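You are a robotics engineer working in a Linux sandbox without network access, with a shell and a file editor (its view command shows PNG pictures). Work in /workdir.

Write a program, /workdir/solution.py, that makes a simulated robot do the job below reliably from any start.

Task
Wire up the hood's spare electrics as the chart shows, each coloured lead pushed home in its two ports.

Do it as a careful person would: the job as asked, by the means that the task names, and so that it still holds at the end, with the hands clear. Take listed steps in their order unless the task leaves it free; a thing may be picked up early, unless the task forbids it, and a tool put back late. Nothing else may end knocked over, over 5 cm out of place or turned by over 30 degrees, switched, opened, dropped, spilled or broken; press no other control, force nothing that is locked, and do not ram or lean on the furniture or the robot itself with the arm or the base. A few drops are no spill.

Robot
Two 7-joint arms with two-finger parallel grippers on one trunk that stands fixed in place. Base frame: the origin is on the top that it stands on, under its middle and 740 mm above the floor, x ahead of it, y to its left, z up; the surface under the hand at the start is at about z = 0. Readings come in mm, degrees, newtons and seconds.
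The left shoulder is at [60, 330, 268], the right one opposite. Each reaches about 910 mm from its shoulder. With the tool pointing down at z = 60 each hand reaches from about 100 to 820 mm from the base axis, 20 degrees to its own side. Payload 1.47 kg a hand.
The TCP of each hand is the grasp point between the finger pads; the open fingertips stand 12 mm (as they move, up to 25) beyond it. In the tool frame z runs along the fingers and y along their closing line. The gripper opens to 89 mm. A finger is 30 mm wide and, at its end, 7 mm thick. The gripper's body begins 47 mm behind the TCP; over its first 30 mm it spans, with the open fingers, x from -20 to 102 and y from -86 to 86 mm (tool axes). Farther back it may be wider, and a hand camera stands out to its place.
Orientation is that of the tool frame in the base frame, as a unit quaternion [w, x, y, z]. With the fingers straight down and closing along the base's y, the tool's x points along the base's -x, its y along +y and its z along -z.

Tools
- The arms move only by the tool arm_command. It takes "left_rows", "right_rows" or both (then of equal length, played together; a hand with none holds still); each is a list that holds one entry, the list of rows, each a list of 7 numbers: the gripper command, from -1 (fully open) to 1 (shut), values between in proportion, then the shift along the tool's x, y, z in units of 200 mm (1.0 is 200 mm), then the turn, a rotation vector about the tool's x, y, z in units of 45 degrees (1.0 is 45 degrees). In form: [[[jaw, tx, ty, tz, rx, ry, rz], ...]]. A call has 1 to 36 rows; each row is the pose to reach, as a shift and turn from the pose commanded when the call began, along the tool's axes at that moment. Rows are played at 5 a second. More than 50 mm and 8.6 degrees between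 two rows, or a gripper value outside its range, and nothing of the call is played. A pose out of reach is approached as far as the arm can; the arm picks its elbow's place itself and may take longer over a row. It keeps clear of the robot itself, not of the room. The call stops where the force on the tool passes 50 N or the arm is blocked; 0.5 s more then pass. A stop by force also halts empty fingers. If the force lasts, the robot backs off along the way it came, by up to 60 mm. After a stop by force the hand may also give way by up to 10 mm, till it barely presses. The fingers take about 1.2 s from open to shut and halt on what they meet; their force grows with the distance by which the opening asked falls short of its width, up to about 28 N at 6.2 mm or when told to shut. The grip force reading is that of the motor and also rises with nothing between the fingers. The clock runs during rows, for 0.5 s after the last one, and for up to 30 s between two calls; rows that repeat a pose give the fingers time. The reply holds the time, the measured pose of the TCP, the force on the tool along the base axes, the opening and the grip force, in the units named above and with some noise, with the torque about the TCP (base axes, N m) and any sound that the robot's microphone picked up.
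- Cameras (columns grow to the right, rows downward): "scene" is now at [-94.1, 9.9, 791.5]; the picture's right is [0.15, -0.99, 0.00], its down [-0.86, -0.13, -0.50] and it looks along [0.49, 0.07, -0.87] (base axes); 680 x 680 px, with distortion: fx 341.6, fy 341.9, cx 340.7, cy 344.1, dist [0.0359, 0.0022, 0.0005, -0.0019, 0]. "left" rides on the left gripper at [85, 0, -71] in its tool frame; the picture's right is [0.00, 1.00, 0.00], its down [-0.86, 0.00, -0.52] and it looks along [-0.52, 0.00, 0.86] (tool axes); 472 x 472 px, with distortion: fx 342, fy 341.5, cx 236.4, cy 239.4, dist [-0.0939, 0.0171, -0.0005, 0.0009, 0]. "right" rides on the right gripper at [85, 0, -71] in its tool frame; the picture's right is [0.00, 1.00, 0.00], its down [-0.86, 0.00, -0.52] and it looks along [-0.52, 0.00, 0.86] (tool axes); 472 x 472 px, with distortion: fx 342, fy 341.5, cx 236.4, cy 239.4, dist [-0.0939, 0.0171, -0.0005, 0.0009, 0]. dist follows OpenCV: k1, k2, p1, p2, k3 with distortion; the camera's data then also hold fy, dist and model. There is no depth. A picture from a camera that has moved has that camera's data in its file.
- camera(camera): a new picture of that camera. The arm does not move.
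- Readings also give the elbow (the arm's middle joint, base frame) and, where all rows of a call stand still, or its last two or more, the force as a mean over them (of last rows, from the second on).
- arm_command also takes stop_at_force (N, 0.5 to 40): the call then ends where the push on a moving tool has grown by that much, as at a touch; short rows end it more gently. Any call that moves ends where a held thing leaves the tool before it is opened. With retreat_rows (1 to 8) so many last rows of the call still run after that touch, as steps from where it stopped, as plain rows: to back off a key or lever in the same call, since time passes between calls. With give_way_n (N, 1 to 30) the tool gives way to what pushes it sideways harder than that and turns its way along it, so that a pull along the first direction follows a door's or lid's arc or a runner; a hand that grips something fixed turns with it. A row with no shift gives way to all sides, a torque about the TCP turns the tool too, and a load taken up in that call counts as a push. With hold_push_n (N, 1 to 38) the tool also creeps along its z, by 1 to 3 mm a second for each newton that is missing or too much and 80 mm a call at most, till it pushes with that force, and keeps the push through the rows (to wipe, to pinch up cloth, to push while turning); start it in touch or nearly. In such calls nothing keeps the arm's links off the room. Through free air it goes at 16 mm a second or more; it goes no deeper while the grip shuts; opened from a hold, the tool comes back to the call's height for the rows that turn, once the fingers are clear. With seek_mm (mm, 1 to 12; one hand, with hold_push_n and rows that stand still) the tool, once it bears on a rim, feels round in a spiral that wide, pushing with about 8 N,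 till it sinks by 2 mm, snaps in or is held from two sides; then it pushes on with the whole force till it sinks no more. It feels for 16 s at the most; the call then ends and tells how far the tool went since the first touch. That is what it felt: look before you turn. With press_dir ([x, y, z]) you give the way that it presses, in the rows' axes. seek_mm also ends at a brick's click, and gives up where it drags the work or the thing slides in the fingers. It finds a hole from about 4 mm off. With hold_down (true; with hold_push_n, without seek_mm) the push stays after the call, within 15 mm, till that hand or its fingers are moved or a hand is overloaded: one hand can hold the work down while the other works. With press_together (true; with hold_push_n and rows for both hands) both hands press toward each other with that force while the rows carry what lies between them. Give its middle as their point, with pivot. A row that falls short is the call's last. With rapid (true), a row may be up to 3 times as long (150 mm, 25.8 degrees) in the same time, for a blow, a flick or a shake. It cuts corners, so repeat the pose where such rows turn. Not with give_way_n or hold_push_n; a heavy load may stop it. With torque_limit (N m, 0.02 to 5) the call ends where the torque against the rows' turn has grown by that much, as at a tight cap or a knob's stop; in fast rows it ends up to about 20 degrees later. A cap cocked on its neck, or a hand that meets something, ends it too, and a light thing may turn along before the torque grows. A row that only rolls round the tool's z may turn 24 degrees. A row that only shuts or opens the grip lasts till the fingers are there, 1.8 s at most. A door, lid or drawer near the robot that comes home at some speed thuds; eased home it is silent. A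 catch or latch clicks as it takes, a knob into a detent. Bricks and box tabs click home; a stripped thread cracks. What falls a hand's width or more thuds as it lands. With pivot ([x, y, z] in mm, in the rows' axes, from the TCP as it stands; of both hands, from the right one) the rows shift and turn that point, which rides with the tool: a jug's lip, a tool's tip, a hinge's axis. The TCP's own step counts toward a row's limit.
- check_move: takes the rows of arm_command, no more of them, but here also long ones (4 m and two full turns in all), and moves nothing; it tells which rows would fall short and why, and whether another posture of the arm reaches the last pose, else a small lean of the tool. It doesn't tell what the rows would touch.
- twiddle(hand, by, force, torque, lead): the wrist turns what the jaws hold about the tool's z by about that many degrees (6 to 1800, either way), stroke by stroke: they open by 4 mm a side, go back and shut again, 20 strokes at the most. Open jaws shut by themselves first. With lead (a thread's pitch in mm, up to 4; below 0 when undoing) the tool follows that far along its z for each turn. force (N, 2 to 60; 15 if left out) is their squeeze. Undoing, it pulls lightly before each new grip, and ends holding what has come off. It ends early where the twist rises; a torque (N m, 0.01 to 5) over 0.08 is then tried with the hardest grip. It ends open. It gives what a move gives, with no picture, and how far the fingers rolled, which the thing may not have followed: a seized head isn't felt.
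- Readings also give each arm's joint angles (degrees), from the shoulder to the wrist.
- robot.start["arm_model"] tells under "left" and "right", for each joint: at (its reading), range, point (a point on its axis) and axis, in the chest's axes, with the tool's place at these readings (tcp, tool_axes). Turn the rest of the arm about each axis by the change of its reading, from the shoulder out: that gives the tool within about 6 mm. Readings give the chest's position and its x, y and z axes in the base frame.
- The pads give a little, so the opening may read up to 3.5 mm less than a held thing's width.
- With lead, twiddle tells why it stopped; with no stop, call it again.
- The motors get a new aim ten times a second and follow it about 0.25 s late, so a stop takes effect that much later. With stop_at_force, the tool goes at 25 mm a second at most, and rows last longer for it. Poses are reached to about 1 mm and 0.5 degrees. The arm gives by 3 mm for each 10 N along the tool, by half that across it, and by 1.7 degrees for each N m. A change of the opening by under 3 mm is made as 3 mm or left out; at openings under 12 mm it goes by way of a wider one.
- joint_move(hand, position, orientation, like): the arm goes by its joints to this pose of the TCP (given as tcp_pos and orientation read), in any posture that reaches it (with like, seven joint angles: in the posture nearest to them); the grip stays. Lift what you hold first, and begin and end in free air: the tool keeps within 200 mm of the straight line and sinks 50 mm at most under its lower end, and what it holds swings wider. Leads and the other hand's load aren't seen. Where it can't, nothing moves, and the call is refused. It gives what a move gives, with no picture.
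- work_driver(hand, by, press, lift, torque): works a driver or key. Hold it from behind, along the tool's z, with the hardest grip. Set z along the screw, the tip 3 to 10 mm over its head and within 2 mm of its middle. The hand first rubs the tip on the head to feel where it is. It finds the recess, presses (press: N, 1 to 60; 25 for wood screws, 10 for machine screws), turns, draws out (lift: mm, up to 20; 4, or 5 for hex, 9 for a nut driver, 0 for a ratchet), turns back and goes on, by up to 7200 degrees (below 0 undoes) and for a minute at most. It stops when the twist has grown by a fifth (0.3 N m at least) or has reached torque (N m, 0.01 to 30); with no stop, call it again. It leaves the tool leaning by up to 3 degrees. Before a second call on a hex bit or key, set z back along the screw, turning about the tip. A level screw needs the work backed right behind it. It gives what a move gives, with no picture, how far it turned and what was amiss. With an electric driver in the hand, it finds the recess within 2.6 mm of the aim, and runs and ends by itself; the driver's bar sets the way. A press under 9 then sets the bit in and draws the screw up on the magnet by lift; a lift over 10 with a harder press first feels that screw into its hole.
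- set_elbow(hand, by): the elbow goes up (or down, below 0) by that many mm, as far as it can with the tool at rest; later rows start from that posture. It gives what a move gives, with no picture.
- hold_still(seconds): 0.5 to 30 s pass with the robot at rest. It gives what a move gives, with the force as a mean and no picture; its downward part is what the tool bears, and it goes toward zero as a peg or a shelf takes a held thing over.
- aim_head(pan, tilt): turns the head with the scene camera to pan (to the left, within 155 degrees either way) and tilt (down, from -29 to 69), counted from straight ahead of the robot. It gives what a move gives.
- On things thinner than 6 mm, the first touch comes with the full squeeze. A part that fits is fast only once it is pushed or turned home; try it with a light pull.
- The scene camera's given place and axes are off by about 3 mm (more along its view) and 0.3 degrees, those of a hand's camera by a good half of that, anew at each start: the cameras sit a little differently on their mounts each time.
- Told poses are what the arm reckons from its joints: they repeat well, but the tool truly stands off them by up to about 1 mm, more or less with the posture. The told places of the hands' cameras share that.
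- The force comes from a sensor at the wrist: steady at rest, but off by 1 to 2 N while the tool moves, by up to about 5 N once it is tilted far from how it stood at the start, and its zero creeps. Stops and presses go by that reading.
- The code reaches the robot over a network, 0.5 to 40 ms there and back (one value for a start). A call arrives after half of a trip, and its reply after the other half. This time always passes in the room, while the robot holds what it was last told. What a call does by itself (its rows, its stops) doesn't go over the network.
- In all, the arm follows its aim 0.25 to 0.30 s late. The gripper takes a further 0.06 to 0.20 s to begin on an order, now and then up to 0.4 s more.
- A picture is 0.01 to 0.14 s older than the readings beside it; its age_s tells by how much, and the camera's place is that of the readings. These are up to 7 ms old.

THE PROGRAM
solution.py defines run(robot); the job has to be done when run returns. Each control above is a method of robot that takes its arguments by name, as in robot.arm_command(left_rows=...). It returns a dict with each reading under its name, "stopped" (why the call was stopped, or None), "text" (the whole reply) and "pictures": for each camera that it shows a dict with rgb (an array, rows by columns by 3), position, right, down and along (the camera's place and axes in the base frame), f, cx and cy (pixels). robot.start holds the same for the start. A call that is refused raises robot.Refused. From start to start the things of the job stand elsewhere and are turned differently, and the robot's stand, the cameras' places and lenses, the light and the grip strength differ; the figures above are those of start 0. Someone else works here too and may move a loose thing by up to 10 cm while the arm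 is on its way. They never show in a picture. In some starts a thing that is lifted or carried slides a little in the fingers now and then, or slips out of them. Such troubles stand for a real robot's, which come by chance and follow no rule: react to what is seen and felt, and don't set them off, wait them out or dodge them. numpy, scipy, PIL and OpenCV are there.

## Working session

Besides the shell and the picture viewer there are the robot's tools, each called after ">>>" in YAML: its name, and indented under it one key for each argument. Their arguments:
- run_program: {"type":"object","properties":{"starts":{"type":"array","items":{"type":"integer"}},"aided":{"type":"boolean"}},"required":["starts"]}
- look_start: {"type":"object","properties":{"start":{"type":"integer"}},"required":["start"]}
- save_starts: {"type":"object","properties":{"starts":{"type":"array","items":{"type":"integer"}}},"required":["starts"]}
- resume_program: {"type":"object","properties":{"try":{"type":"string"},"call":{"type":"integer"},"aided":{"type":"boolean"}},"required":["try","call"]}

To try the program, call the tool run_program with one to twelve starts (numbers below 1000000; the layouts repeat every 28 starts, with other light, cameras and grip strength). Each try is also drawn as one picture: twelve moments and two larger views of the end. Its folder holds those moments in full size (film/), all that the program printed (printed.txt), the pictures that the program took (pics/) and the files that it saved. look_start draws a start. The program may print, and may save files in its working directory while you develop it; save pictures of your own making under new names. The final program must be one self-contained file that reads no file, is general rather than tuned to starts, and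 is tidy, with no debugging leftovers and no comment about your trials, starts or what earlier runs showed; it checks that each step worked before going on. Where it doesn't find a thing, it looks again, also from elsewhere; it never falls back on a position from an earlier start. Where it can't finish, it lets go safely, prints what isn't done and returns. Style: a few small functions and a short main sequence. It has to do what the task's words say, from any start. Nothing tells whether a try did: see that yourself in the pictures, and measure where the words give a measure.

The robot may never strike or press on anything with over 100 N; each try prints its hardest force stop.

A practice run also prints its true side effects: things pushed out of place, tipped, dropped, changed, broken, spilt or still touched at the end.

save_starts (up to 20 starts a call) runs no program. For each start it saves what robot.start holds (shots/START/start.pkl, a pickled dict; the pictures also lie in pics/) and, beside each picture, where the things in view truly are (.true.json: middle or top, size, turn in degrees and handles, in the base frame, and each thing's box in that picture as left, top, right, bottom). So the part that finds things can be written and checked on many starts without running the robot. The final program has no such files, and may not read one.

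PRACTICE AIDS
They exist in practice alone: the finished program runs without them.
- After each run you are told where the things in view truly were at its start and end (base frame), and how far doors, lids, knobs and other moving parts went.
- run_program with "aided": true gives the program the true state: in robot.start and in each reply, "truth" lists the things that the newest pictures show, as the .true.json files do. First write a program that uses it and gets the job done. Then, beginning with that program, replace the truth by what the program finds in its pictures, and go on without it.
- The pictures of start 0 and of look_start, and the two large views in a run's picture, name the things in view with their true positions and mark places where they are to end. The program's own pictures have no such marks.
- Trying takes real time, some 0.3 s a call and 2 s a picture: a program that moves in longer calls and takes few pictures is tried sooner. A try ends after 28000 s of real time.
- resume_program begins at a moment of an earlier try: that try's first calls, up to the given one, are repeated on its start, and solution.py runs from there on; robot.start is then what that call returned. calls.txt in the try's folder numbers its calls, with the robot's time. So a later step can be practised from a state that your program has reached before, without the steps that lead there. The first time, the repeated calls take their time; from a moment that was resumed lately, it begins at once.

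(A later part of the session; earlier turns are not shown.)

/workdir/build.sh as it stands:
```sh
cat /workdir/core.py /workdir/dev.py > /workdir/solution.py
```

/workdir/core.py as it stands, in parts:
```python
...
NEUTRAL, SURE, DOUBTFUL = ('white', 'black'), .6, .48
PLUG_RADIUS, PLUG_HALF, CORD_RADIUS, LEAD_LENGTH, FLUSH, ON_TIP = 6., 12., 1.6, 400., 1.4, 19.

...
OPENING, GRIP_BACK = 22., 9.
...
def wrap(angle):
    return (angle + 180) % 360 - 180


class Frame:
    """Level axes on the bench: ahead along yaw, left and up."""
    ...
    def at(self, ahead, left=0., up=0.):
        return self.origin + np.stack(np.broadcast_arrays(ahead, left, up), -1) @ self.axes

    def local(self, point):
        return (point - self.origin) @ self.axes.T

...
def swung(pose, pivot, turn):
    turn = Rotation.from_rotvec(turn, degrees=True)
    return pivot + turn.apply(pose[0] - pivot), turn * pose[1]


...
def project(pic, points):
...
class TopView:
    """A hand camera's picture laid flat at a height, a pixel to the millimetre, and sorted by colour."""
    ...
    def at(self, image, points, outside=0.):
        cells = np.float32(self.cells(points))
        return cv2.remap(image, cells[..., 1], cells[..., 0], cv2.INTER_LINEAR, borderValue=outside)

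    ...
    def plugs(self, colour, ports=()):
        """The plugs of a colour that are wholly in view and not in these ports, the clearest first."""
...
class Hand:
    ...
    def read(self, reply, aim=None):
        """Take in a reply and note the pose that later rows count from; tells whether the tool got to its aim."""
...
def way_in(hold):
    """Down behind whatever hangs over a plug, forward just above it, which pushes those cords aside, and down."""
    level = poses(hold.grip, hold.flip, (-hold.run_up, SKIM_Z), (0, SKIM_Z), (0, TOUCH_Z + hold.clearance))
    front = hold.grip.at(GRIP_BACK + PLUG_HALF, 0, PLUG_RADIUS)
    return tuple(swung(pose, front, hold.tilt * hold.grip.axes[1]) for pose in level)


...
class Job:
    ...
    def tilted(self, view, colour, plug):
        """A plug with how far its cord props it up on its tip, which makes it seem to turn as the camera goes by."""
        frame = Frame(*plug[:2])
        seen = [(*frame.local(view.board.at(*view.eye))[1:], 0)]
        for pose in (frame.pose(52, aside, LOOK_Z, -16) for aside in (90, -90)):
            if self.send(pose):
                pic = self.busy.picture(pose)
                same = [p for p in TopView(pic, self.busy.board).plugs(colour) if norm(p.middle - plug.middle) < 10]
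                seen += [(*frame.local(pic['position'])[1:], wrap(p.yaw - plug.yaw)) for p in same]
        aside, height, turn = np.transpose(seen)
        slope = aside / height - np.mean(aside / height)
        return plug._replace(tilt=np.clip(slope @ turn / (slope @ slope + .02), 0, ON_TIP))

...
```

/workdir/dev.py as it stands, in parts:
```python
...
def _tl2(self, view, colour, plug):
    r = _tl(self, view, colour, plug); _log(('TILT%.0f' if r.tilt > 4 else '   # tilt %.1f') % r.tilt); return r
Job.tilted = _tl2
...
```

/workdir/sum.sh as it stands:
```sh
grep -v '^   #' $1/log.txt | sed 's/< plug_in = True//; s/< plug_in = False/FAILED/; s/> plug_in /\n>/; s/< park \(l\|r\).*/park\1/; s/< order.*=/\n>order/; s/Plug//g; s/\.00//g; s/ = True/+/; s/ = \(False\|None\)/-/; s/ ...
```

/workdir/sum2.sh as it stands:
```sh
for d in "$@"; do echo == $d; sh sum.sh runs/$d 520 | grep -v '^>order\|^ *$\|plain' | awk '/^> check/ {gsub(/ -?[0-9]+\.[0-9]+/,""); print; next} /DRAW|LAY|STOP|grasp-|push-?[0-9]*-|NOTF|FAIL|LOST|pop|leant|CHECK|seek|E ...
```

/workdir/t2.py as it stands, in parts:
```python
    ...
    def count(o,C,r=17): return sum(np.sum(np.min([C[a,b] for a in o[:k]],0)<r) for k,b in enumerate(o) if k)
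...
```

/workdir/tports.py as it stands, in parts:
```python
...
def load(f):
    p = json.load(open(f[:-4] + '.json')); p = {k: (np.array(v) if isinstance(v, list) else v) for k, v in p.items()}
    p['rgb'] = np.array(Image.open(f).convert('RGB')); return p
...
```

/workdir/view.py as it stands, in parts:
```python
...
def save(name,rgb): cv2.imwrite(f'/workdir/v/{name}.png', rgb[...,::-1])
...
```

View /workdir/v/ver0.png

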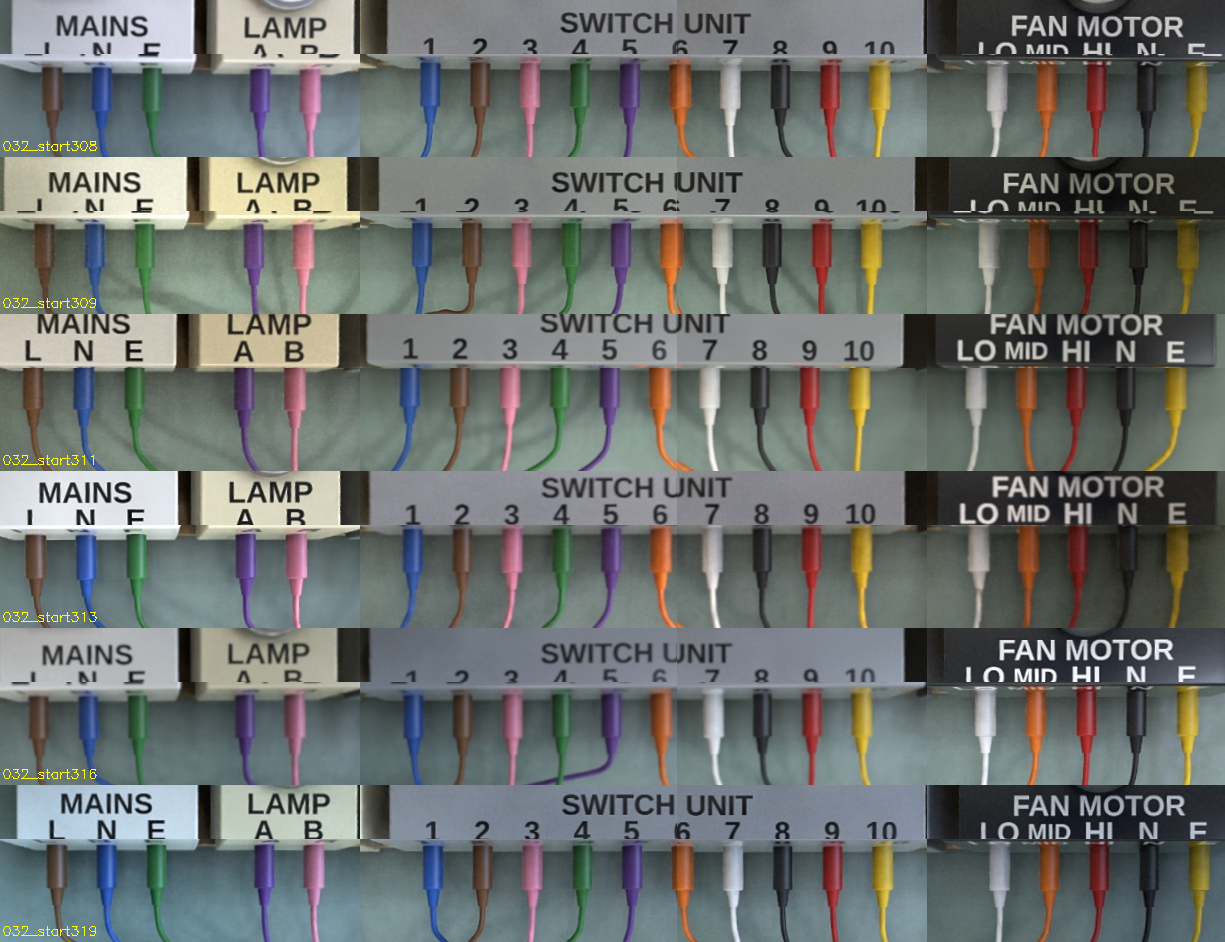

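View /workdir/v/ver1.png

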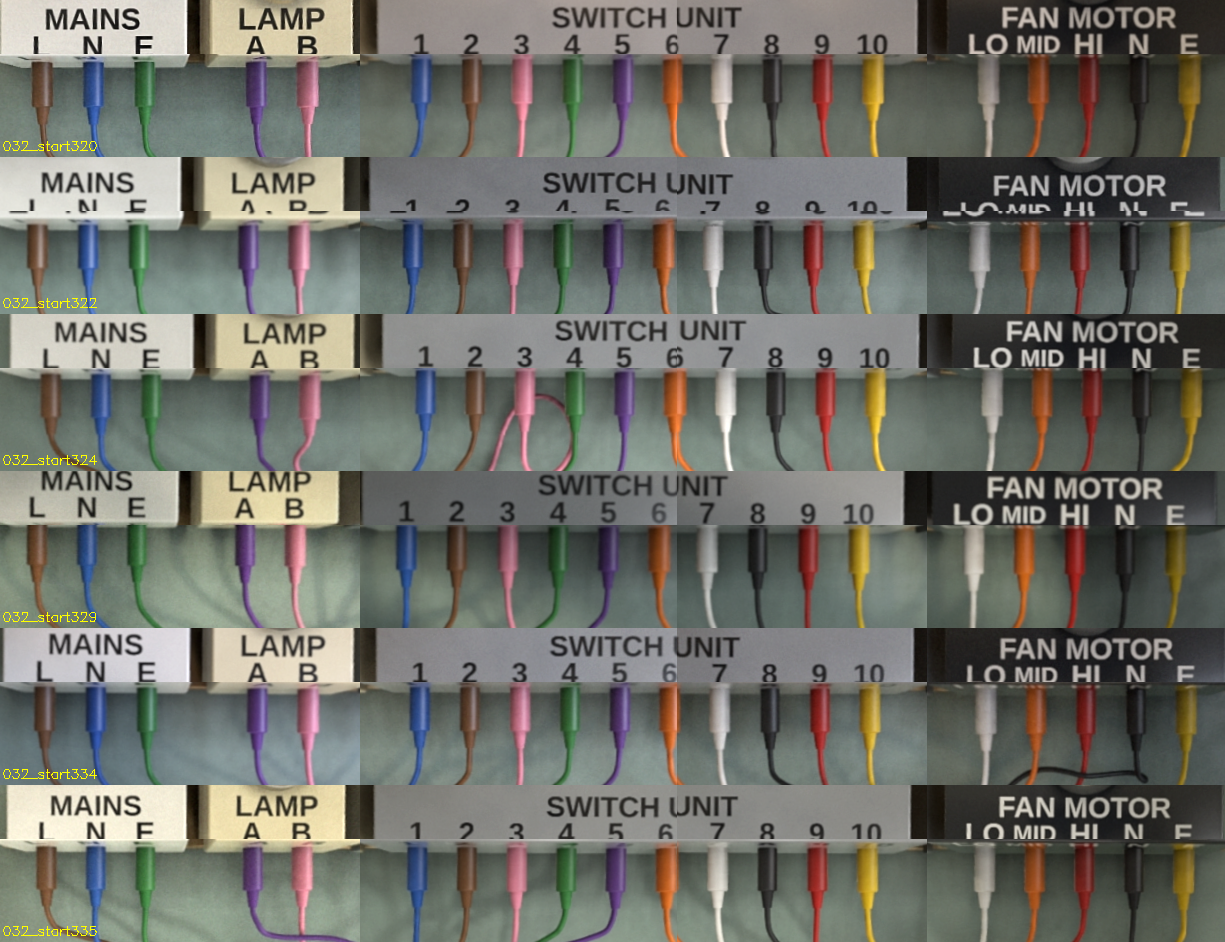

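```bash
cd /workdir; sh sum.sh runs/032_start316 900 | grep "yellow" | cut -c1-800; for n in 524 557 624; do grep -n "push-135-(seek#$n)" -B17 runs/032_start316/log.txt | sed 's/^[0-9]*[-:]//' | grep -v joint | sed 's/ j\[[^]]*\] el-\?[0-9]*//; s/stopped in row [0-9]* (\w* hand)//; s/the force on the tool changed by as much.*/FORCE/' | cut -c1-190; echo; done
```

```text
>order (white black yellow red orange) 
> yellow v32 ((-158,-121 y2) (-162,-155 y2 s0.80)) LAY40#452 rgrasp+ v33 C2@-217,-158:1->(F(-220,-150 y0) F(-250,-270 y0) 460) v34 ((-248,-252 y-69)) LAY55#481 rgrasp+ v37 C2@-265,-213:1->(F(-250,-240 y0) F(-220,-90 y0) 460) v38 ((-198,-109 y14)) B+24:22 rgrasp+ push-135-(seek#524) v41 ((-237,-123 y5)) rgrasp+ push-135-(seek#557) v44 ((-240,-254 y-2)) B+24:40 rgrasp+ push-325+s 
> yellow v47 ((-268,-111 y118)) rgrasp+ push-135-(seek#624) v49 ((-259,-125 y116)) rgrasp+ push-135-(seek#659) rgrasp-#666 rgrasp-#674 press-135- v58 ((-28,-128 y21)) DRAW#727 rgrasp+ pop push-325+ ->((-220,-180 y0 s1)) v62 ((-244,-110 y90)) rgrasp+ push-135+(seek#777) 
   # holds v38 B+24:22 B+0:64
B+24:22
   #513 t1054 R arm_c3 [-230.4, -116.7, 80.0] y15 w21.6 F[0, -1, 1] 
   #514 t1059 R arm_c21 [-206.7, -110.7, 28.4] y15 w21.6 F[0, -1, 0] 
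   #515 t1060 R arm_c1 [-206.7, -110.7, 28.5] y15 w12.1 F[0, -1, 0] 
rgrasp+
   #516 t1062 R arm_c7 [-206.2, -111.0, 28.3] y15 w12.1 F[0, -1, 2] : FORCE
   #517 t1066 R arm_c10 [-244.8, -120.1, 92.1] y15 w12.1 F[0, -1, 0] 
   #518 t1077 R arm_c27 [-42.3, -136.5, 63.2] y-0 w12.1 F[0, -1, 0] 
   #519 t1079 R arm_c9 [-35.4, -136.1, 63.7] y0 w12.1 F[0, -1, 0] : FORCE
   #520 t1080 R arm_c1 [-35.4, -136.2, 63.7] y0 w12.1 F[0, -1, 0] 
   #521 t1091 R arm_c1 [-25.2, -135.4, 59.7] y-0 w12.1 F[0, -1, 0] the right tool went since the first touch: [6.6, 7.7, -4.1] | : it sank and bears again, or is held from two sides; the com
   #522 t1093 R arm_c8 [-26.4, -135.6, 58.8] y-0 w12.1 F[0, -1, 2] : FORCE
   #523 t1094 R arm_c1 [-26.4, -135.6, 58.8] y-0 w12.1 F[1, -1, 2] 
   #524 t1111 R arm_c1 [-23.9, -135.0, 62.1] y-1 w12.1 F[-10, -1, 2] the right tool went since the first touch: [1.2, 2.3, 3.1]
   # pushed grip_z 28.3 dz -1.1 calls 6 end [-23.1, -133.9, 62.1]
push-135-(seek#524)

   # tilt 0.0
   # holds v41 B+0:2 B+24:20
   #546 t1145 R arm_c3 [-246.4, -124.2, 80.3] y5 w21.6 F[0, -1, 0] 
   #547 t1149 R arm_c15 [-246.5, -123.7, 28.9] y5 w21.6 F[0, -1, 0] 
   #548 t1150 R arm_c1 [-246.5, -123.7, 28.9] y5 w12.1 F[0, -1, 0] 
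rgrasp+
   #549 t1151 R arm_c7 [-246.1, -123.9, 28.8] y5 w12.1 F[0, -1, 2] : FORCE
   #550 t1155 R arm_c8 [-261.2, -127.0, 91.8] y5 w12.1 F[0, 0, 0] 
   #551 t1166 R arm_c28 [-42.1, -136.9, 64.2] y0 w12.1 F[0, -1, 0] 
   #552 t1168 R arm_c9 [-36.5, -136.9, 64.6] y0 w12.1 F[-1, 0, 0] : FORCE
   #553 t1169 R arm_c1 [-36.5, -136.9, 64.5] y0 w12.1 F[0, -1, 0] 
   #554 t1184 R arm_c1 [-25.7, -135.6, 53.7] y-0 w12.1 F[1, -2, 1] the right tool went since the first touch: [6.4, 8.6, -11.0] | : it sank and bears again, or is held from two sides; the co
   #555 t1187 R arm_c9 [-27.6, -135.7, 54.3] y-0 w12.1 F[0, -1, 1] : FORCE
   #556 t1187 R arm_c1 [-27.6, -135.7, 54.3] y-0 w12.1 F[0, -1, 2] 
   #557 t1205 R arm_c1 [-26.2, -136.1, 48.1] y-0 w12.1 F[-8, 1, -8] the right tool went since the first touch: [1.0, 0.9, -6.2]
   # pushed grip_z 28.8 dz -16.1 calls 6 end [-25.4, -135.0, 48.1]
push-135-(seek#557)

   # tilt 0.0
   # holds v47 B+0:1 B+24:20
   #613 t1315 R arm_c3 [-264.3, -118.8, 79.9] y118 w21.6 F[0, -1, 0] 
   #614 t1319 R arm_c15 [-263.8, -119.1, 28.8] y118 w21.6 F[0, -1, 0] 
   #615 t1320 R arm_c1 [-263.8, -119.1, 28.8] y118 w12.1 F[0, -1, 1] 
rgrasp+
   #616 t1321 R arm_c7 [-263.4, -119.3, 28.8] y118 w12.1 F[0, -1, 2] : FORCE
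   #617 t1325 R arm_c8 [-257.2, -132.1, 91.4] y118 w12.1 F[0, -1, 0] 
   #618 t1336 R arm_c28 [-42.1, -135.1, 63.6] y0 w12.1 F[0, -1, 0] 
   #619 t1338 R arm_c9 [-35.8, -135.3, 63.4] y0 w12.1 F[0, 0, 0] : FORCE
   #620 t1339 R arm_c1 [-36.0, -135.3, 63.5] y0 w12.1 F[0, -1, 0] 
   #621 t1349 R arm_c1 [-25.9, -135.9, 56.9] y0 w12.1 F[0, -1, 1] the right tool went since the first touch: [7.3, 6.5, -6.5] | : it sank and bears again, or is held from two sides; the comm
   #622 t1352 R arm_c9 [-27.5, -135.8, 55.3] y0 w12.1 F[-1, -1, 1] : FORCE
   #623 t1352 R arm_c1 [-27.5, -135.8, 55.3] y0 w12.1 F[0, -1, 2] 
   #624 t1370 R arm_c1 [-26.8, -135.6, 49.7] y0 w11.6 F[-11, 1, 4] the right tool went since the first touch: [0.3, 0.7, -5.8]
   # pushed grip_z 28.8 dz -13.9 calls 6 end [-26.0, -134.6, 49.7]
push-135-(seek#624)
```

```bash
cd /workdir; cat > ttilt.py <<'E'
import sys, pickle, numpy as np, cv2
from PIL import Image
from core import *
def view(d, n):
    pic, o, y, a = pickle.load(open('%s/view%03d.pkl' % (d, n), 'rb')); pic['rgb'] = cv2.imdecode(pic['rgb'], 1); B = Frame(o, y)
    return pic, B, TopView(pic, B, *a)
rows = []
for arg in sys.argv[1:]:
    run, colour, n, a, v = arg.split(':'); d = 'runs/' + run; row = []; seen = []
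    for k in range(3):
        pic, B, V = view(d, int(n) + k)
        ps = [p for p in V.plugs(colour) if norm(p.middle - B.at(float(a), float(v))) < 12]
        if k == 0: frame = Frame(*ps[0][:2])
        seen += [(*frame.local(pic['position'])[1:], wrap(p.yaw - frame.yaw)) for p in ps]
        c, r = project(pic, frame.at(-10, 0, 6)).astype(int)
        im = np.pad(pic['rgb'], ((70, 70), (70, 70), (0, 0)))[r:r + 140, c:c + 140]; row.append(cv2.resize(im, (280, 280)))
    aside, height, turn = np.transpose(seen); slope = aside / height - np.mean(aside / height)
    print(arg, turn.round(1), (slope @ turn / (slope @ slope + .02)).round(1)); rows.append(np.hstack(row))
Image.fromarray(np.vstack(rows)).save('v/a.png')
E
python ttilt.py 032_start316:yellow:41:-237:-123 032_start316:yellow:49:-259:-125; grep -n "find v4[79]\|tilt" runs/032_start316/log.txt | head; sh sum2.sh 032_start313 032_start335 | grep "push[0-9]*-(" | cut -c1-400
```

```text
032_start316:yellow:41:-237:-123 [ 0.  -3.6  3.2] -9.3
032_start316:yellow:49:-259:-125 [0.  4.4] -9.8
219:   # tilt 0.0
374:   # tilt 0.0
535:   # tilt 0.0
563:   # tilt 0.0
596:   # tilt 0.0
628:   # tilt 0.0
657:find v47 (Plug(-268,-111 y118 s0.84))
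666:   # tilt 0.0
693:find v49 (Plug(-259,-125 y116 s0.84))
702:   # tilt 0.0
> purple v40 ((-134,86 y111)) TILT18 lgrasp+ push235-(seek#401) lgrasp+ press235+ v43 ((-127,73 y103)) TILT16 lgrasp+ push235+ 
> blue v25 ((-160,163 y173)) LAY40#303 rgrasp+ v26 C2@-169,220:1->(F(-220,180 y0) F(-220,-0 y0) 460) v28 ((-200,100 y-2 s0.76)) rgrasp+ push135-(seek#355) v31 ((-218,99 y7)) lgrasp+ push135+ 
```

View /workdir/v/a.png

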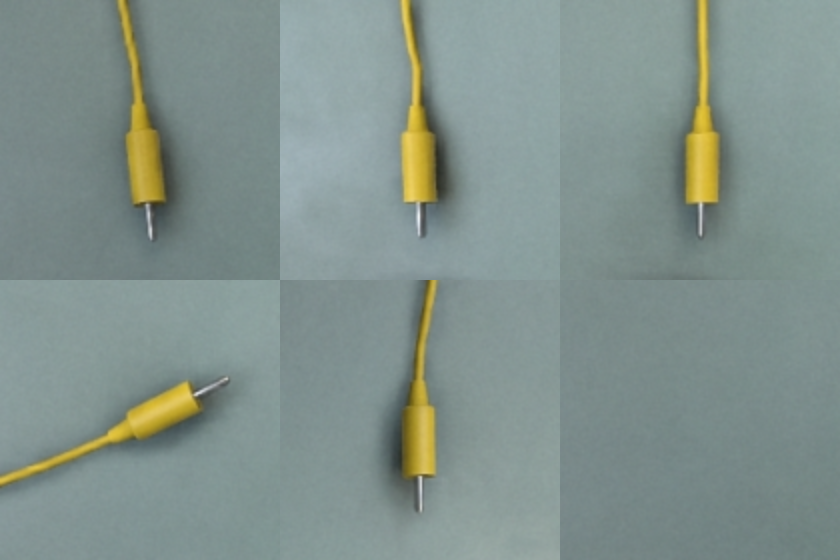

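```bash
cd /workdir; cat > ttilt2.py <<'E'
exec(open('ttilt.py').read().split("rows = []")[0])
import glob, re
for f in sorted(glob.glob('runs/0[23][0126]_*/log.txt')):
    d = f[:-8]; L = open(f).read().split('\n'); colour = None
    for i, l in enumerate(L):
        if l.startswith('> plug_in'): colour = l.split()[-1]
        m = re.match(r'find v(\d+) \(Plug\((\S+),(\S+) \S+ \S+\)\)$', l)
        if not m: continue
        rest = []
        for x in L[i + 1:]:
            if x.startswith(('find', '< plug_in', 'NOTF')): break
            rest.append(x)
        if not any('# tilt' in x or x.startswith('TILT') for x in rest): continue
        seen = []
        for k in range(3):
            try: pic, B, V = view(d, int(m[1]) + k)
            except FileNotFoundError: continue
            ps = [p for p in V.plugs(colour) if norm(p.middle - B.at(float(m[2]), float(m[3]))) < 12]
            if k == 0: frame = Frame(*ps[0][:2])
            seen += [(*frame.local(pic['position'])[1:], wrap(p.yaw - frame.yaw)) for p in ps]
        aside, height, turn = np.transpose(seen); slope = aside / height - np.mean(aside / height)
        t = slope @ turn / (slope @ slope + .02)
        res = [x.strip() for x in rest if x.startswith(('push', 'DRAW', 'LAY')) or '# pushed' in x]
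        if res and res[0].startswith('#'): print('%5.1f n%d %s %s %s %s' % (t, len(seen), d[5:], colour, ' '.join(res[0].split()[4:6]), res[1]))
E
python ttilt2.py | sort -n | awk '{printf "%s | ", $1" "$2" "$6" "$7; if (NR%4==0) print ""}'
```

```text
-10.5 n3 13.0 push-15-(seek#544) | -9.8 n2 -0.5 push-135-(seek#659) | -9.3 n3 -16.1 push-135-(seek#557) | -8.9 n3 -1.1 push-135-(seek#524) | 
-8.4 n3 -0.7 push-135+(seek#777) | -7.3 n3 -0.6 push-75+(seek#535) | -6.7 n2 -13.9 push-135-(seek#624) | -6.2 n3 -2.1 push15+(seek#244) | 
-5.7 n3 -1.7 push15+s | -5.4 n3 -0.9 push360+ | -5.0 n3 -1.9 push360+s | -4.8 n3 -3.2 push135+s | 
-3.4 n3 0.6 push-15+ | -3.3 n3 -1.2 push15+ | -3.2 n3 -0.4 push75+ | -3.2 n3 -2.0 push-45+ | 
-3.0 n3 0.5 push-45+ | -2.9 n3 0.3 push-45+ | -2.8 n3 0.5 push135+ | -2.7 n3 0.2 push-325+s | 
-2.6 n3 -0.4 push-325+ | -2.6 n3 1.0 push-105+ | -2.5 n3 -2.6 push15+ | -2.3 n3 -2.9 push-75+s | 
-2.3 n3 -2.6 push15+s | -2.2 n3 0.5 push-135+ | -2.2 n3 -2.4 push-75+s | -2.1 n3 0.5 push-45+ | 
-2.1 n3 1.1 push-325+s | -2.0 n3 -0.1 push15+s | -2.0 n3 1.7 push-235+s | -2.0 n3 1.9 push360+ | 
-1.9 n3 -2.0 push-75+s | -1.9 n3 -0.2 push45+ | -1.8 n3 0.9 push205+s | -1.8 n3 1.9 push-265+s | 
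-1.8 n3 0.0 push-75+ | -1.8 n3 2.0 push360+s | -1.7 n3 -0.9 push75+ | -1.7 n3 0.2 push-15+ | 
-1.7 n3 1.6 push75+s | -1.7 n3 0.8 push-205+ | -1.7 n3 0.7 push105+ | -1.7 n3 1.7 push-135+s | 
-1.7 n3 0.4 push-15+ | -1.6 n3 0.1 push-135+ | -1.6 n3 0.9 push235+ | -1.6 n3 0.1 push135+ | 
-1.6 n3 0.5 push105+ | -1.6 n3 0.5 push45+ | -1.5 n3 0.5 push-135+ | -1.5 n3 0.5 push75+ | 
-1.5 n3 -1.0 push-105+s | -1.5 n3 1.6 push105+s | -1.4 n3 -0.8 push-325+ | -1.4 n3 2.1 push-325+s | 
-1.4 n3 1.9 push-135+s | -1.4 n3 -0.5 push-105+s | -1.4 n3 1.7 push-235+ | -1.3 n3 -0.3 push105+ | 
-1.3 n3 -0.2 push205+s | -1.3 n3 -0.3 push-265+ | -1.3 n3 0.9 push-325+ | -1.3 n3 -0.5 push-15+ | 
-1.3 n3 -0.1 push-75+ | -1.3 n3 -1.0 push-105+s | -1.2 n3 2.0 push-265+s | -1.2 n3 -0.5 push205+ | 
-1.2 n3 1.0 push-15+ | -1.2 n3 0.4 push15+s | -1.1 n3 0.2 push-135+ | -1.1 n3 -0.2 push235+ | 
-1.1 n3 0.5 push-265+ | -1.1 n3 -0.2 push-45+ | -1.1 n3 0.1 push75+ | -1.0 n3 0.4 push-75+s | 
-1.0 n3 -0.5 push-105+ | -1.0 n3 -0.2 push-325+ | -1.0 n3 -0.1 push105+ | -1.0 n3 0.0 push15+ | 
-1.0 n3 -0.2 push-235+ | -1.0 n3 0.7 push-265+ | -1.0 n3 -0.3 push-295+ | -1.0 n3 0.0 push75+ | 
-1.0 n3 1.0 push15+ | -1.0 n3 0.1 push-135+ | -1.0 n3 1.5 push235+ | -0.9 n3 0.1 push105+s | 
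-0.9 n3 2.3 push-295+ | -0.9 n3 2.0 push105+s | -0.9 n3 0.0 push15+ | -0.9 n3 0.5 push105+ | 
-0.9 n3 0.4 push-135+ | -0.9 n3 -0.3 push135+ | -0.9 n3 0.2 push-135+ | -0.9 n3 1.9 push-265+s | 
-0.9 n3 0.1 push-265+ | -0.9 n3 0.0 push75+ | -0.9 n3 0.6 push-105+ | -0.8 n3 0.0 push75+ | 
-0.8 n3 -0.2 push235+ | -0.8 n3 0.4 push-105+ | -0.8 n3 -0.1 push45+ | -0.8 n3 -0.2 push235+ | 
-0.8 n3 -1.0 push75+ | -0.8 n3 1.8 push-75+s | -0.8 n3 1.0 push-265+s | -0.8 n3 -0.3 push-265+ | 
-0.8 n3 0.7 push75+ | -0.7 n3 -0.7 push-265+ | -0.7 n3 -0.6 push-265+ | -0.7 n3 -0.2 push-135+ | 
-0.7 n3 -0.3 push45+s | -0.7 n3 0.1 push205+ | -0.7 n3 0.2 push-105+ | -0.7 n3 0.5 push235+ | 
-0.7 n3 -0.1 push-105+ | -0.6 n3 -1.3 push-105+s | -0.6 n3 0.1 push205+ | -0.6 n3 0.3 push-75+ | 
-0.6 n3 -0.2 push-295+ | -0.6 n3 -0.2 push-325+ | -0.6 n3 0.0 push135+ | -0.6 n3 0.4 push235+ | 
-0.6 n3 0.0 push15+ | -0.6 n3 0.5 push360+s | -0.5 n3 -0.2 push75+ | -0.5 n3 0.7 push-105+ | 
-0.5 n3 0.6 push75+ | -0.5 n3 0.6 push360+ | -0.5 n3 1.6 push-325+s | -0.5 n3 -0.4 push45+ | 
-0.5 n3 0.7 push15+(seek#267) | -0.5 n3 0.6 push15+s | -0.4 n3 0.6 push105+ | -0.4 n3 0.4 push-295+ | 
-0.4 n3 0.5 push135+ | -0.4 n3 -1.0 push105+s | -0.4 n3 -0.2 push135+ | -0.4 n3 -0.2 push-295+ | 
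-0.4 n3 0.8 push-325+ | -0.4 n3 0.2 push235+ | -0.4 n3 -0.4 push135+ | -0.4 n3 1.3 push-325+(seek#578) | 
-0.3 n3 -0.3 push15+ | -0.3 n3 0.2 push-75+ | -0.3 n3 0.2 push-75+ | -0.3 n3 -1.4 push-105+ | 
-0.2 n3 0.1 push15+ | -0.2 n3 1.2 push-265+ | -0.2 n3 -0.7 push-105+ | -0.2 n3 0.3 push75+ | 
-0.2 n3 0.6 push360+ | -0.2 n3 1.1 push-295+s | -0.1 n3 -0.7 push15+s | -0.1 n3 -0.2 push15+ | 
-0.1 n3 -0.5 push75+ | -0.1 n3 2.5 push75+s | -0.1 n3 -0.6 push300+ | -0.1 n3 1.4 push235+s | 
0.0 n1 1.6 push-75+s | 0.0 n3 0.6 push105+ | 0.0 n3 0.1 push-325+ | 0.0 n3 0.7 push45+ | 
0.0 n3 -0.4 push-325+ | -0.0 n3 -0.1 push-105+ | -0.0 n3 1.9 push-295+s | -0.0 n3 0.8 push45+ | 
-0.0 n3 0.6 push15+s | -0.0 n3 -0.1 push75+ | -0.0 n3 0.3 push-295+ | -0.0 n3 0.8 push135+ | 
-0.0 n3 0.6 push-105+ | -0.0 n3 0.5 push75+ | -0.0 n3 -2.0 push135-(seek#355) | -0.0 n3 0.5 push235+ | 
0.1 n3 0.9 push-105+ | 0.1 n3 -0.1 push75+ | 0.1 n3 0.7 push330+ | 0.2 n3 1.1 push-15+s | 
0.2 n3 0.9 push235+ | 0.2 n3 0.8 push235+ | 0.3 n2 0.0 push-265+ | 0.3 n3 0.5 push-265+ | 
0.3 n3 -0.2 push75+ | 0.3 n3 0.4 push-325+ | 0.3 n3 0.7 push45+ | 0.3 n3 1.5 push-75+s | 
0.3 n3 0.5 push135+ | 0.4 n2 -0.1 push-265+ | 0.4 n3 0.0 push-75+ | 0.4 n3 0.2 push135+ | 
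0.5 n3 0.8 push-75+ | 0.6 n3 0.9 push360+s | 0.6 n3 -2.4 push205+ | 0.6 n3 0.6 push45+ | 
0.6 n3 0.4 push135+ | 0.6 n3 2.6 push45+s | 0.6 n3 1.4 push360+s | 0.7 n3 -1.7 push135+ | 
0.8 n3 0.1 push-295+ | 0.9 n3 1.7 push135+s | 1.0 n3 0.2 push-295+ | 1.0 n3 -0.4 push-75+ | 
1.0 n3 -1.6 push135+ | 1.0 n3 0.3 push-295+ | 1.0 n3 0.2 push45+ | 1.1 n3 0.4 push360+ | 
1.2 n3 0.4 push105+ | 1.2 n3 0.9 push45+ | 1.3 n3 -0.7 push135+ | 1.5 n3 -0.1 push360+s | 
1.7 n2 -1.3 push205+s | 1.7 n3 -0.6 push-75+ | 1.7 n3 1.7 push105+s | 1.8 n3 -0.1 push105+ | 
2.0 n3 0.2 push-75+ | 2.2 n3 -2.3 push235+ | 2.2 n3 -0.3 push-295+ | 2.2 n3 0.1 push360+ | 
2.3 n3 0.8 push-265+ | 2.4 n3 2.0 push330+s | 2.7 n3 0.0 push-75+ | 2.7 n3 0.5 push-75+ | 
2.8 n3 -1.1 push105+ | 2.9 n3 0.3 push-295+ | 3.4 n3 2.5 push-75+s | 3.5 n3 0.2 push-135+ | 
3.9 n3 0.3 push-75+(seek#559) | 4.1 n3 -0.3 push-295+(seek#496) | 4.6 n3 -1.7 push360+ | 4.8 n3 1.0 push300-(seek#398) | 
5.1 n3 -0.1 push330+ | 5.7 n3 0.4 push135+ | 6.4 n3 -0.3 push235+ | 6.5 n3 -0.2 push235+ | 
6.8 n3 0.3 push-75+ | 7.6 n3 1.0 push330+s | 8.1 n3 0.1 push-135+ | 8.2 n3 1.0 push105+s | 
8.4 n3 0.2 push360+ | 9.9 n3 0.8 push-265+ | 10.1 n3 2.3 push75+s | 11.2 n3 2.4 push-75+s | 
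11.5 n3 0.8 push235+s | 14.7 n3 0.2 push15+ | 15.0 n3 3.1 push105+s | 16.1 n3 1.1 push235+ | 
16.3 n3 -0.1 push-75+(seek#564) | 18.2 n3 0.9 push-295+ | 18.3 n3 2.5 push-135+s | 18.3 n3 4.2 push105+s | 
18.4 n3 3.8 push105+s | 18.4 n3 -0.3 push235-(seek#401) | 19.5 n3 1.2 push135+ | 19.5 n3 0.9 push135+ | 
```

```bash
cd /workdir; show() { grep -n -F "$2" -B$3 -A$4 runs/$1/log.txt | sed 's/^[0-9]*[-:]//' | grep -v joint | sed 's/ j\[[^]]*\] el-\?[0-9]*//; s/stopped in row [0-9]* (\w* hand)//; s/the force on the tool changed by as much.*/FORCE/; s/the \w* tool went since the first touch//; s/: it sank and bears.*/SANK/' | cut -c1-150; echo; }; show 032_start313 "push235-(seek#401)" 13 14; show 032_start335 "push135-(seek#355)" 13 0; show 031_start302 "push300-(seek#398)" 13 0
```

```text
   #391 t673 L arm_c1 [-133.9, 85.3, 34.1] y111 w12.0 F[0, 0, 1] 
lgrasp+
   #392 t675 L arm_c10 [-133.7, 85.2, 33.4] y111 w12.0 F[0, 0, 1] : FORCE
   #393 t678 L arm_c10 [-125.7, 62.9, 93.0] y111 w12.0 F[0, 0, 0] 
   #394 t689 L arm_c26 [-41.1, 234.4, 63.9] y-0 w12.0 F[0, 0, 1] 
   #395 t691 L arm_c8 [-28.0, 234.8, 62.3] y-0 w12.0 F[-7, 2, -1] 
   #396 t693 L arm_c8 [-21.3, 234.8, 61.8] y-0 w12.0 F[-19, 2, 3] 
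   #397 t694 L arm_c1 [-21.3, 234.9, 61.9] y-0 w12.0 F[1, 2, -2] 
   #398 t703 L arm_c1 [-15.5, 235.9, 61.8] y-3 w12.0 F[-1, 1, 0] : [5.5, 0.9, -0.2] | SANK
   #399 t704 L arm_c3 [-17.6, 235.5, 60.7] y-0 w12.0 F[-10, 1, -2] 
   #400 t705 L arm_c1 [-17.6, 235.5, 60.8] y-0 w12.0 F[-1, 0, 1] 
   #401 t722 L arm_c1 [-14.3, 236.4, 63.6] y-0 w12.0 F[-5, -1, -8] : [3.0, 1.1, 2.5]
   # pushed grip_z 27.9 dz -0.3 calls 7 end [-14.3, 236.4, 63.6]
push235-(seek#401)
   #402 t723 L arm_c1 [-14.3, 236.4, 63.6] y-0 w12.0 F[-5, -1, -7] 
   #403 t725 L arm_c1 [-14.4, 236.3, 63.6] y-0 w21.6 F[0, 0, 1] 
   #404 t726 L arm_c3 [-22.2, 237.4, 68.3] y-0 w21.6 F[0, 0, 1] 
   #405 t727 L arm_c2 [-21.9, 237.3, 106.6] y-0 w21.6 F[0, 0, 1] 
   #406 t728 L arm_c2 [-22.5, 236.6, 170.2] y-0 w21.6 F[0, 0, 1] 
   #407 t729 L arm_c2 [-24.3, 234.7, 104.3] y-0 w21.6 F[0, 0, 1] 
   #408 t731 L arm_c11 [-24.8, 234.5, 62.5] y-0 w21.6 F[0, 0, 1] 
   #409 t732 L arm_c1 [-24.7, 235.0, 62.4] y-0 w12.0 F[0, 1, 1] 
lgrasp+
   #410 t735 L arm_c9 [-20.9, 234.8, 61.9] y-0 w12.0 F[-24, 4, 8] 
press235+
   #411 t736 L arm_c5 [-47.5, 234.8, 63.9] y-0 w12.0 F[0, 0, 0] 
   #412 t747 L arm_c26 [-125.7, 62.9, 91.9] y111 w12.0 F[0, 0, 1] 
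   #413 t751 L arm_c16 [-125.6, 63.4, 28.8] y110 w11.6 F[0, 0, 1] 

   #345 t680 R arm_c1 [-208.7, 100.5, 28.9] y-2 w11.9 F[-1, -1, 0] 
rgrasp+
   #346 t681 R arm_c7 [-208.6, 100.7, 28.9] y-2 w11.9 F[0, -2, 0] : FORCE
   #347 t685 R arm_c8 [-223.8, 100.6, 92.0] y-2 w11.9 F[-1, -1, -1] 
   #348 t695 R arm_c25 [-43.2, 135.8, 63.9] y0 w11.9 F[-1, -1, -1] 
   #349 t697 R arm_c9 [-29.3, 136.4, 63.5] y0 w11.9 F[-5, -1, 0] 
   #350 t700 R arm_c9 [-28.7, 137.4, 62.4] y1 w11.9 F[-2, -1, 0] : FORCE
   #351 t701 R arm_c1 [-28.6, 137.4, 62.5] y1 w11.9 F[-2, -1, -1] 
   #352 t718 R arm_c1 [-28.2, 144.3, 63.9] y1 w11.9 F[-8, -1, -3] : [0.3, 6.5, 1.7]
   #353 t720 R arm_c10 [-28.5, 143.3, 63.5] y1 w11.9 F[-30, 5, 0] 
   #354 t721 R arm_c1 [-28.5, 143.2, 63.5] y1 w11.9 F[-30, 4, 0] 
   #355 t738 R arm_c1 [-29.5, 149.5, 61.9] y-0 w11.9 F[-8, -2, -3] : [-1.1, 6.2, -1.5]
   # pushed grip_z 28.9 dz -2.0 calls 7 end [-28.0, 149.6, 61.9]
push135-(seek#355)

   #388 t786 L arm_c1 [-216.1, -53.1, 30.7] y-104 w11.5 F[1, 0, 0] 
lgrasp+
   #389 t788 L arm_c8 [-215.2, -54.6, 28.9] y-104 w11.5 F[2, 0, 3] : FORCE
   #390 t792 L arm_c8 [-212.9, -35.8, 90.6] y-104 w11.5 F[0, 0, 0] 
   #391 t806 L arm_c36 [-62.5, 283.9, 116.0] y-6 w11.9 F[1, 0, 0] 
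   #392 t810 L arm_c9 [-41.0, 299.6, 62.9] y-0 w11.9 F[1, 0, 0] 
   #393 t813 L arm_c9 [-32.4, 299.7, 61.3] y-0 w11.5 F[-1, 0, -3] : FORCE
   #394 t813 L arm_c1 [-32.5, 299.6, 61.3] y-0 w11.5 F[-1, 2, -5] 
   #395 t817 L arm_c1 [-20.0, 300.3, 62.3] y-1 w11.5 F[-1, 1, -1] : [12.3, 0.6, 1.3] | SANK
   #396 t819 L arm_c5 [-20.7, 300.0, 62.0] y-0 w11.9 F[-18, 0, 2] 
   #397 t820 L arm_c1 [-20.6, 299.9, 62.2] y-0 w11.9 F[1, 0, -3] 
   #398 t828 L arm_c1 [-20.0, 300.1, 63.9] y-1 w11.9 F[-1, 0, 0] : [0.7, 0.1, 1.6] | SANK
   # pushed grip_z 27.2 dz 1.0 calls 6 end [-20.0, 300.1, 63.9]
push300-(seek#398)
```

```bash
cd /workdir; python - <<'E'
s = open('core.py').read()
def rep(a, b):
    global s
    assert s.count(a) == 1, a
    s = s.replace(a, b)
rep("PLUG_RADIUS, PLUG_HALF, CORD_RADIUS, LEAD_LENGTH, FLUSH, ON_TIP = 6., 12., 1.6, 400., 1.4, 19.",
    "PLUG_RADIUS, PLUG_HALF, CORD_RADIUS, LEAD_LENGTH, FLUSH, TILTS = 6., 12., 1.6, 400., 1.4, (-14., 19.)")
rep("""    front = hold.grip.at(GRIP_BACK + PLUG_HALF, 0, PLUG_RADIUS)
    return tuple(swung(pose, front, hold.tilt * hold.grip.axes[1]) for pose in level)""",
"""    low_end = hold.grip.at(GRIP_BACK + PLUG_HALF * np.sign(hold.tilt), 0, PLUG_RADIUS)
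    return tuple(swung(pose, low_end, hold.tilt * hold.grip.axes[1]) for pose in level)""")
rep('''"""A plug with how far its cord props it up on its tip, which makes it seem to turn as the camera goes by."""''',
    '''"""A plug with how far a bent cord tilts its tip down, which makes it seem to turn as the camera goes by."""''')
rep("(slope @ slope + .02), 0, ON_TIP))", "(slope @ slope + .02), *TILTS))")
open('core.py', 'w').write(s)
s = open('dev.py').read(); rep("if r.tilt > 4 else", "if abs(r.tilt) > 4 else"); open('dev.py', 'w').write(s)
E
grep -n -F "press360-" -B26 -A3 runs/032_start316/log.txt | sed 's/^[0-9]*[-:]//' | sed 's/stopped in row [0-9]* (\w* hand)//; s/the force on the tool changed by as much.*/FORCE/' | cut -c1-250
```

```text
-0.5
   #931 t2000 L joint [36.8, 286.3, 179.6] y0 w21.9 F[0, -1, 0] j[-54, -1, 166, 14, 75, -118] el672 
   #933 t2001 L arm_c1 [36.9, 286.0, 179.8] y0 w21.9 F[0, -1, 0] j[-54, -1, 166, 14, 75, -118] el671 
-1.25
-2.25
-1.25
-1.25
-1.25
   #935 t2004 L joint [-62.9, 203.4, 282.3] y-43 w21.9 F[0, 0, 0] j[-38, 0, 141, 0, 77, -118] el615 
   #936 t2009 L joint [-113.2, 224.1, 281.9] y-7 w21.9 F[0, -1, 0] j[-7, 4, 117, -167, -72, 94] el467 
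   #937 t2010 L joint [-31.0, 353.5, 169.9] y0 w21.9 F[0, -1, 0] j[-14, 16, 148, -173, -64, 93] el502 
   #939 t2012 L arm_c2 [-21.6, 352.7, 103.2] y0 w21.9 F[1, -1, 1] j[-4, 17, 152, -175, -50, 94] el449 
   #940 t2014 L arm_c11 [-21.6, 353.4, 83.5] y0 w21.9 F[0, -1, 0] j[0, 18, 152, -176, -46, 95] el430 left hand out of reach, approached as far as the arm can: row 6 (row 6: the arm would meet the robot's body; short by 3.0 mm and 0.0 degrees)
   #941 t2015 L arm_c1 [-21.7, 353.4, 83.7] y0 w21.9 F[0, 0, 0] j[0, 18, 152, -176, -46, 95] el431 
   #942 t2016 L arm_c1 [-21.7, 353.4, 83.7] y0 w21.9 F[0, -1, 0] j[0, 18, 152, -176, -46, 95] el431 
   #943 t2016 L arm_c2 [-21.7, 353.4, 83.7] y0 w21.9 F[0, 0, 0] j[0, 18, 152, -176, -46, 95] el431 left hand out of reach, approached as far as the arm can: row 1 (row 1: joint 5 at its end (1 is at the shoulder); short by 4.0 mm and 0.0 degrees)
   #944 t2017 L arm_c2 [-22.1, 353.6, 107.2] y0 w21.9 F[0, 0, 0] j[-5, 17, 152, -175, -51, 94] el454 
   #945 t2018 L arm_c2 [-21.8, 353.9, 170.1] y0 w21.9 F[0, 0, 0] j[-15, 21, 149, -173, -64, 90] el506 
lgrasp-#940
   #946 t2019 L arm_c2 [-48.3, 354.3, 102.9] y0 w21.9 F[0, 0, 0] j[-3, 28, 151, -172, -50, 98] el446 
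   #947 t2023 L arm_c18 [-33.6, 354.3, 61.1] y0 w21.6 F[0, 0, 1] j[4, 2, 152, -175, -41, 97] el408 : FORCE
   #948 t2024 L arm_c1 [-33.8, 354.0, 61.2] y0 w21.6 F[1, 1, 1] j[4, 2, 152, -175, -41, 97] el408 
   #949 t2025 L arm_c1 [-33.8, 353.9, 61.2] y0 w21.6 F[1, 1, 1] j[4, 2, 152, -175, -41, 97] el408 
   #950 t2026 L arm_c3 [-34.1, 353.3, 107.3] y0 w21.9 F[0, 0, 0] j[-4, 2, 151, -175, -51, 98] el452 
   #951 t2027 L arm_c2 [-33.9, 353.5, 170.3] y0 w21.9 F[1, -1, 0] j[-14, 3, 148, -175, -64, 99] el500 
lgrasp-#947
press360-
   #952 t2028 L joint [-31.7, 325.8, 170.5] y-0 w21.9 F[0, -1, 0] j[-18, 20, 147, -172, -60, 92] el518 
   #954 t2029 L arm_c2 [-22.3, 326.0, 104.2] y-0 w21.9 F[0, 0, 0] j[-8, 21, 152, -174, -46, 93] el471 
   #955 t2032 L arm_c11 [-21.9, 326.5, 62.9] y0 w21.6 F[0, 2, 2] j[-2, 73, 153, -175, -38, 94] el432 
```

```bash
cd /workdir; sh build.sh; cp core.py old/core_v12.py; cat > ev.sh <<'E'
for d in runs/$1*; do echo $d $(sh sum.sh $d 2000 | grep -o 'LEANT[^ ]*\|leant[^ ]*\|LOST[^ ]*\|press-\?[0-9]*- \|press-\?[0-9]*+SNAP\|thud\|STOP[0-9#]*\|grasp-#[0-9]*\|push-\?[0-9]*[-+](seek#[0-9]*)\|push-\?[0-9]\+-s\? \|TILT-[0-9]*\|NOTFOUND\|ELBOW#[0-9]* off [0-9]*' | tr '\n' ' '); done
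E
timeout 500 python mock.py 7
```

```text
All leads are wired and checked.
```

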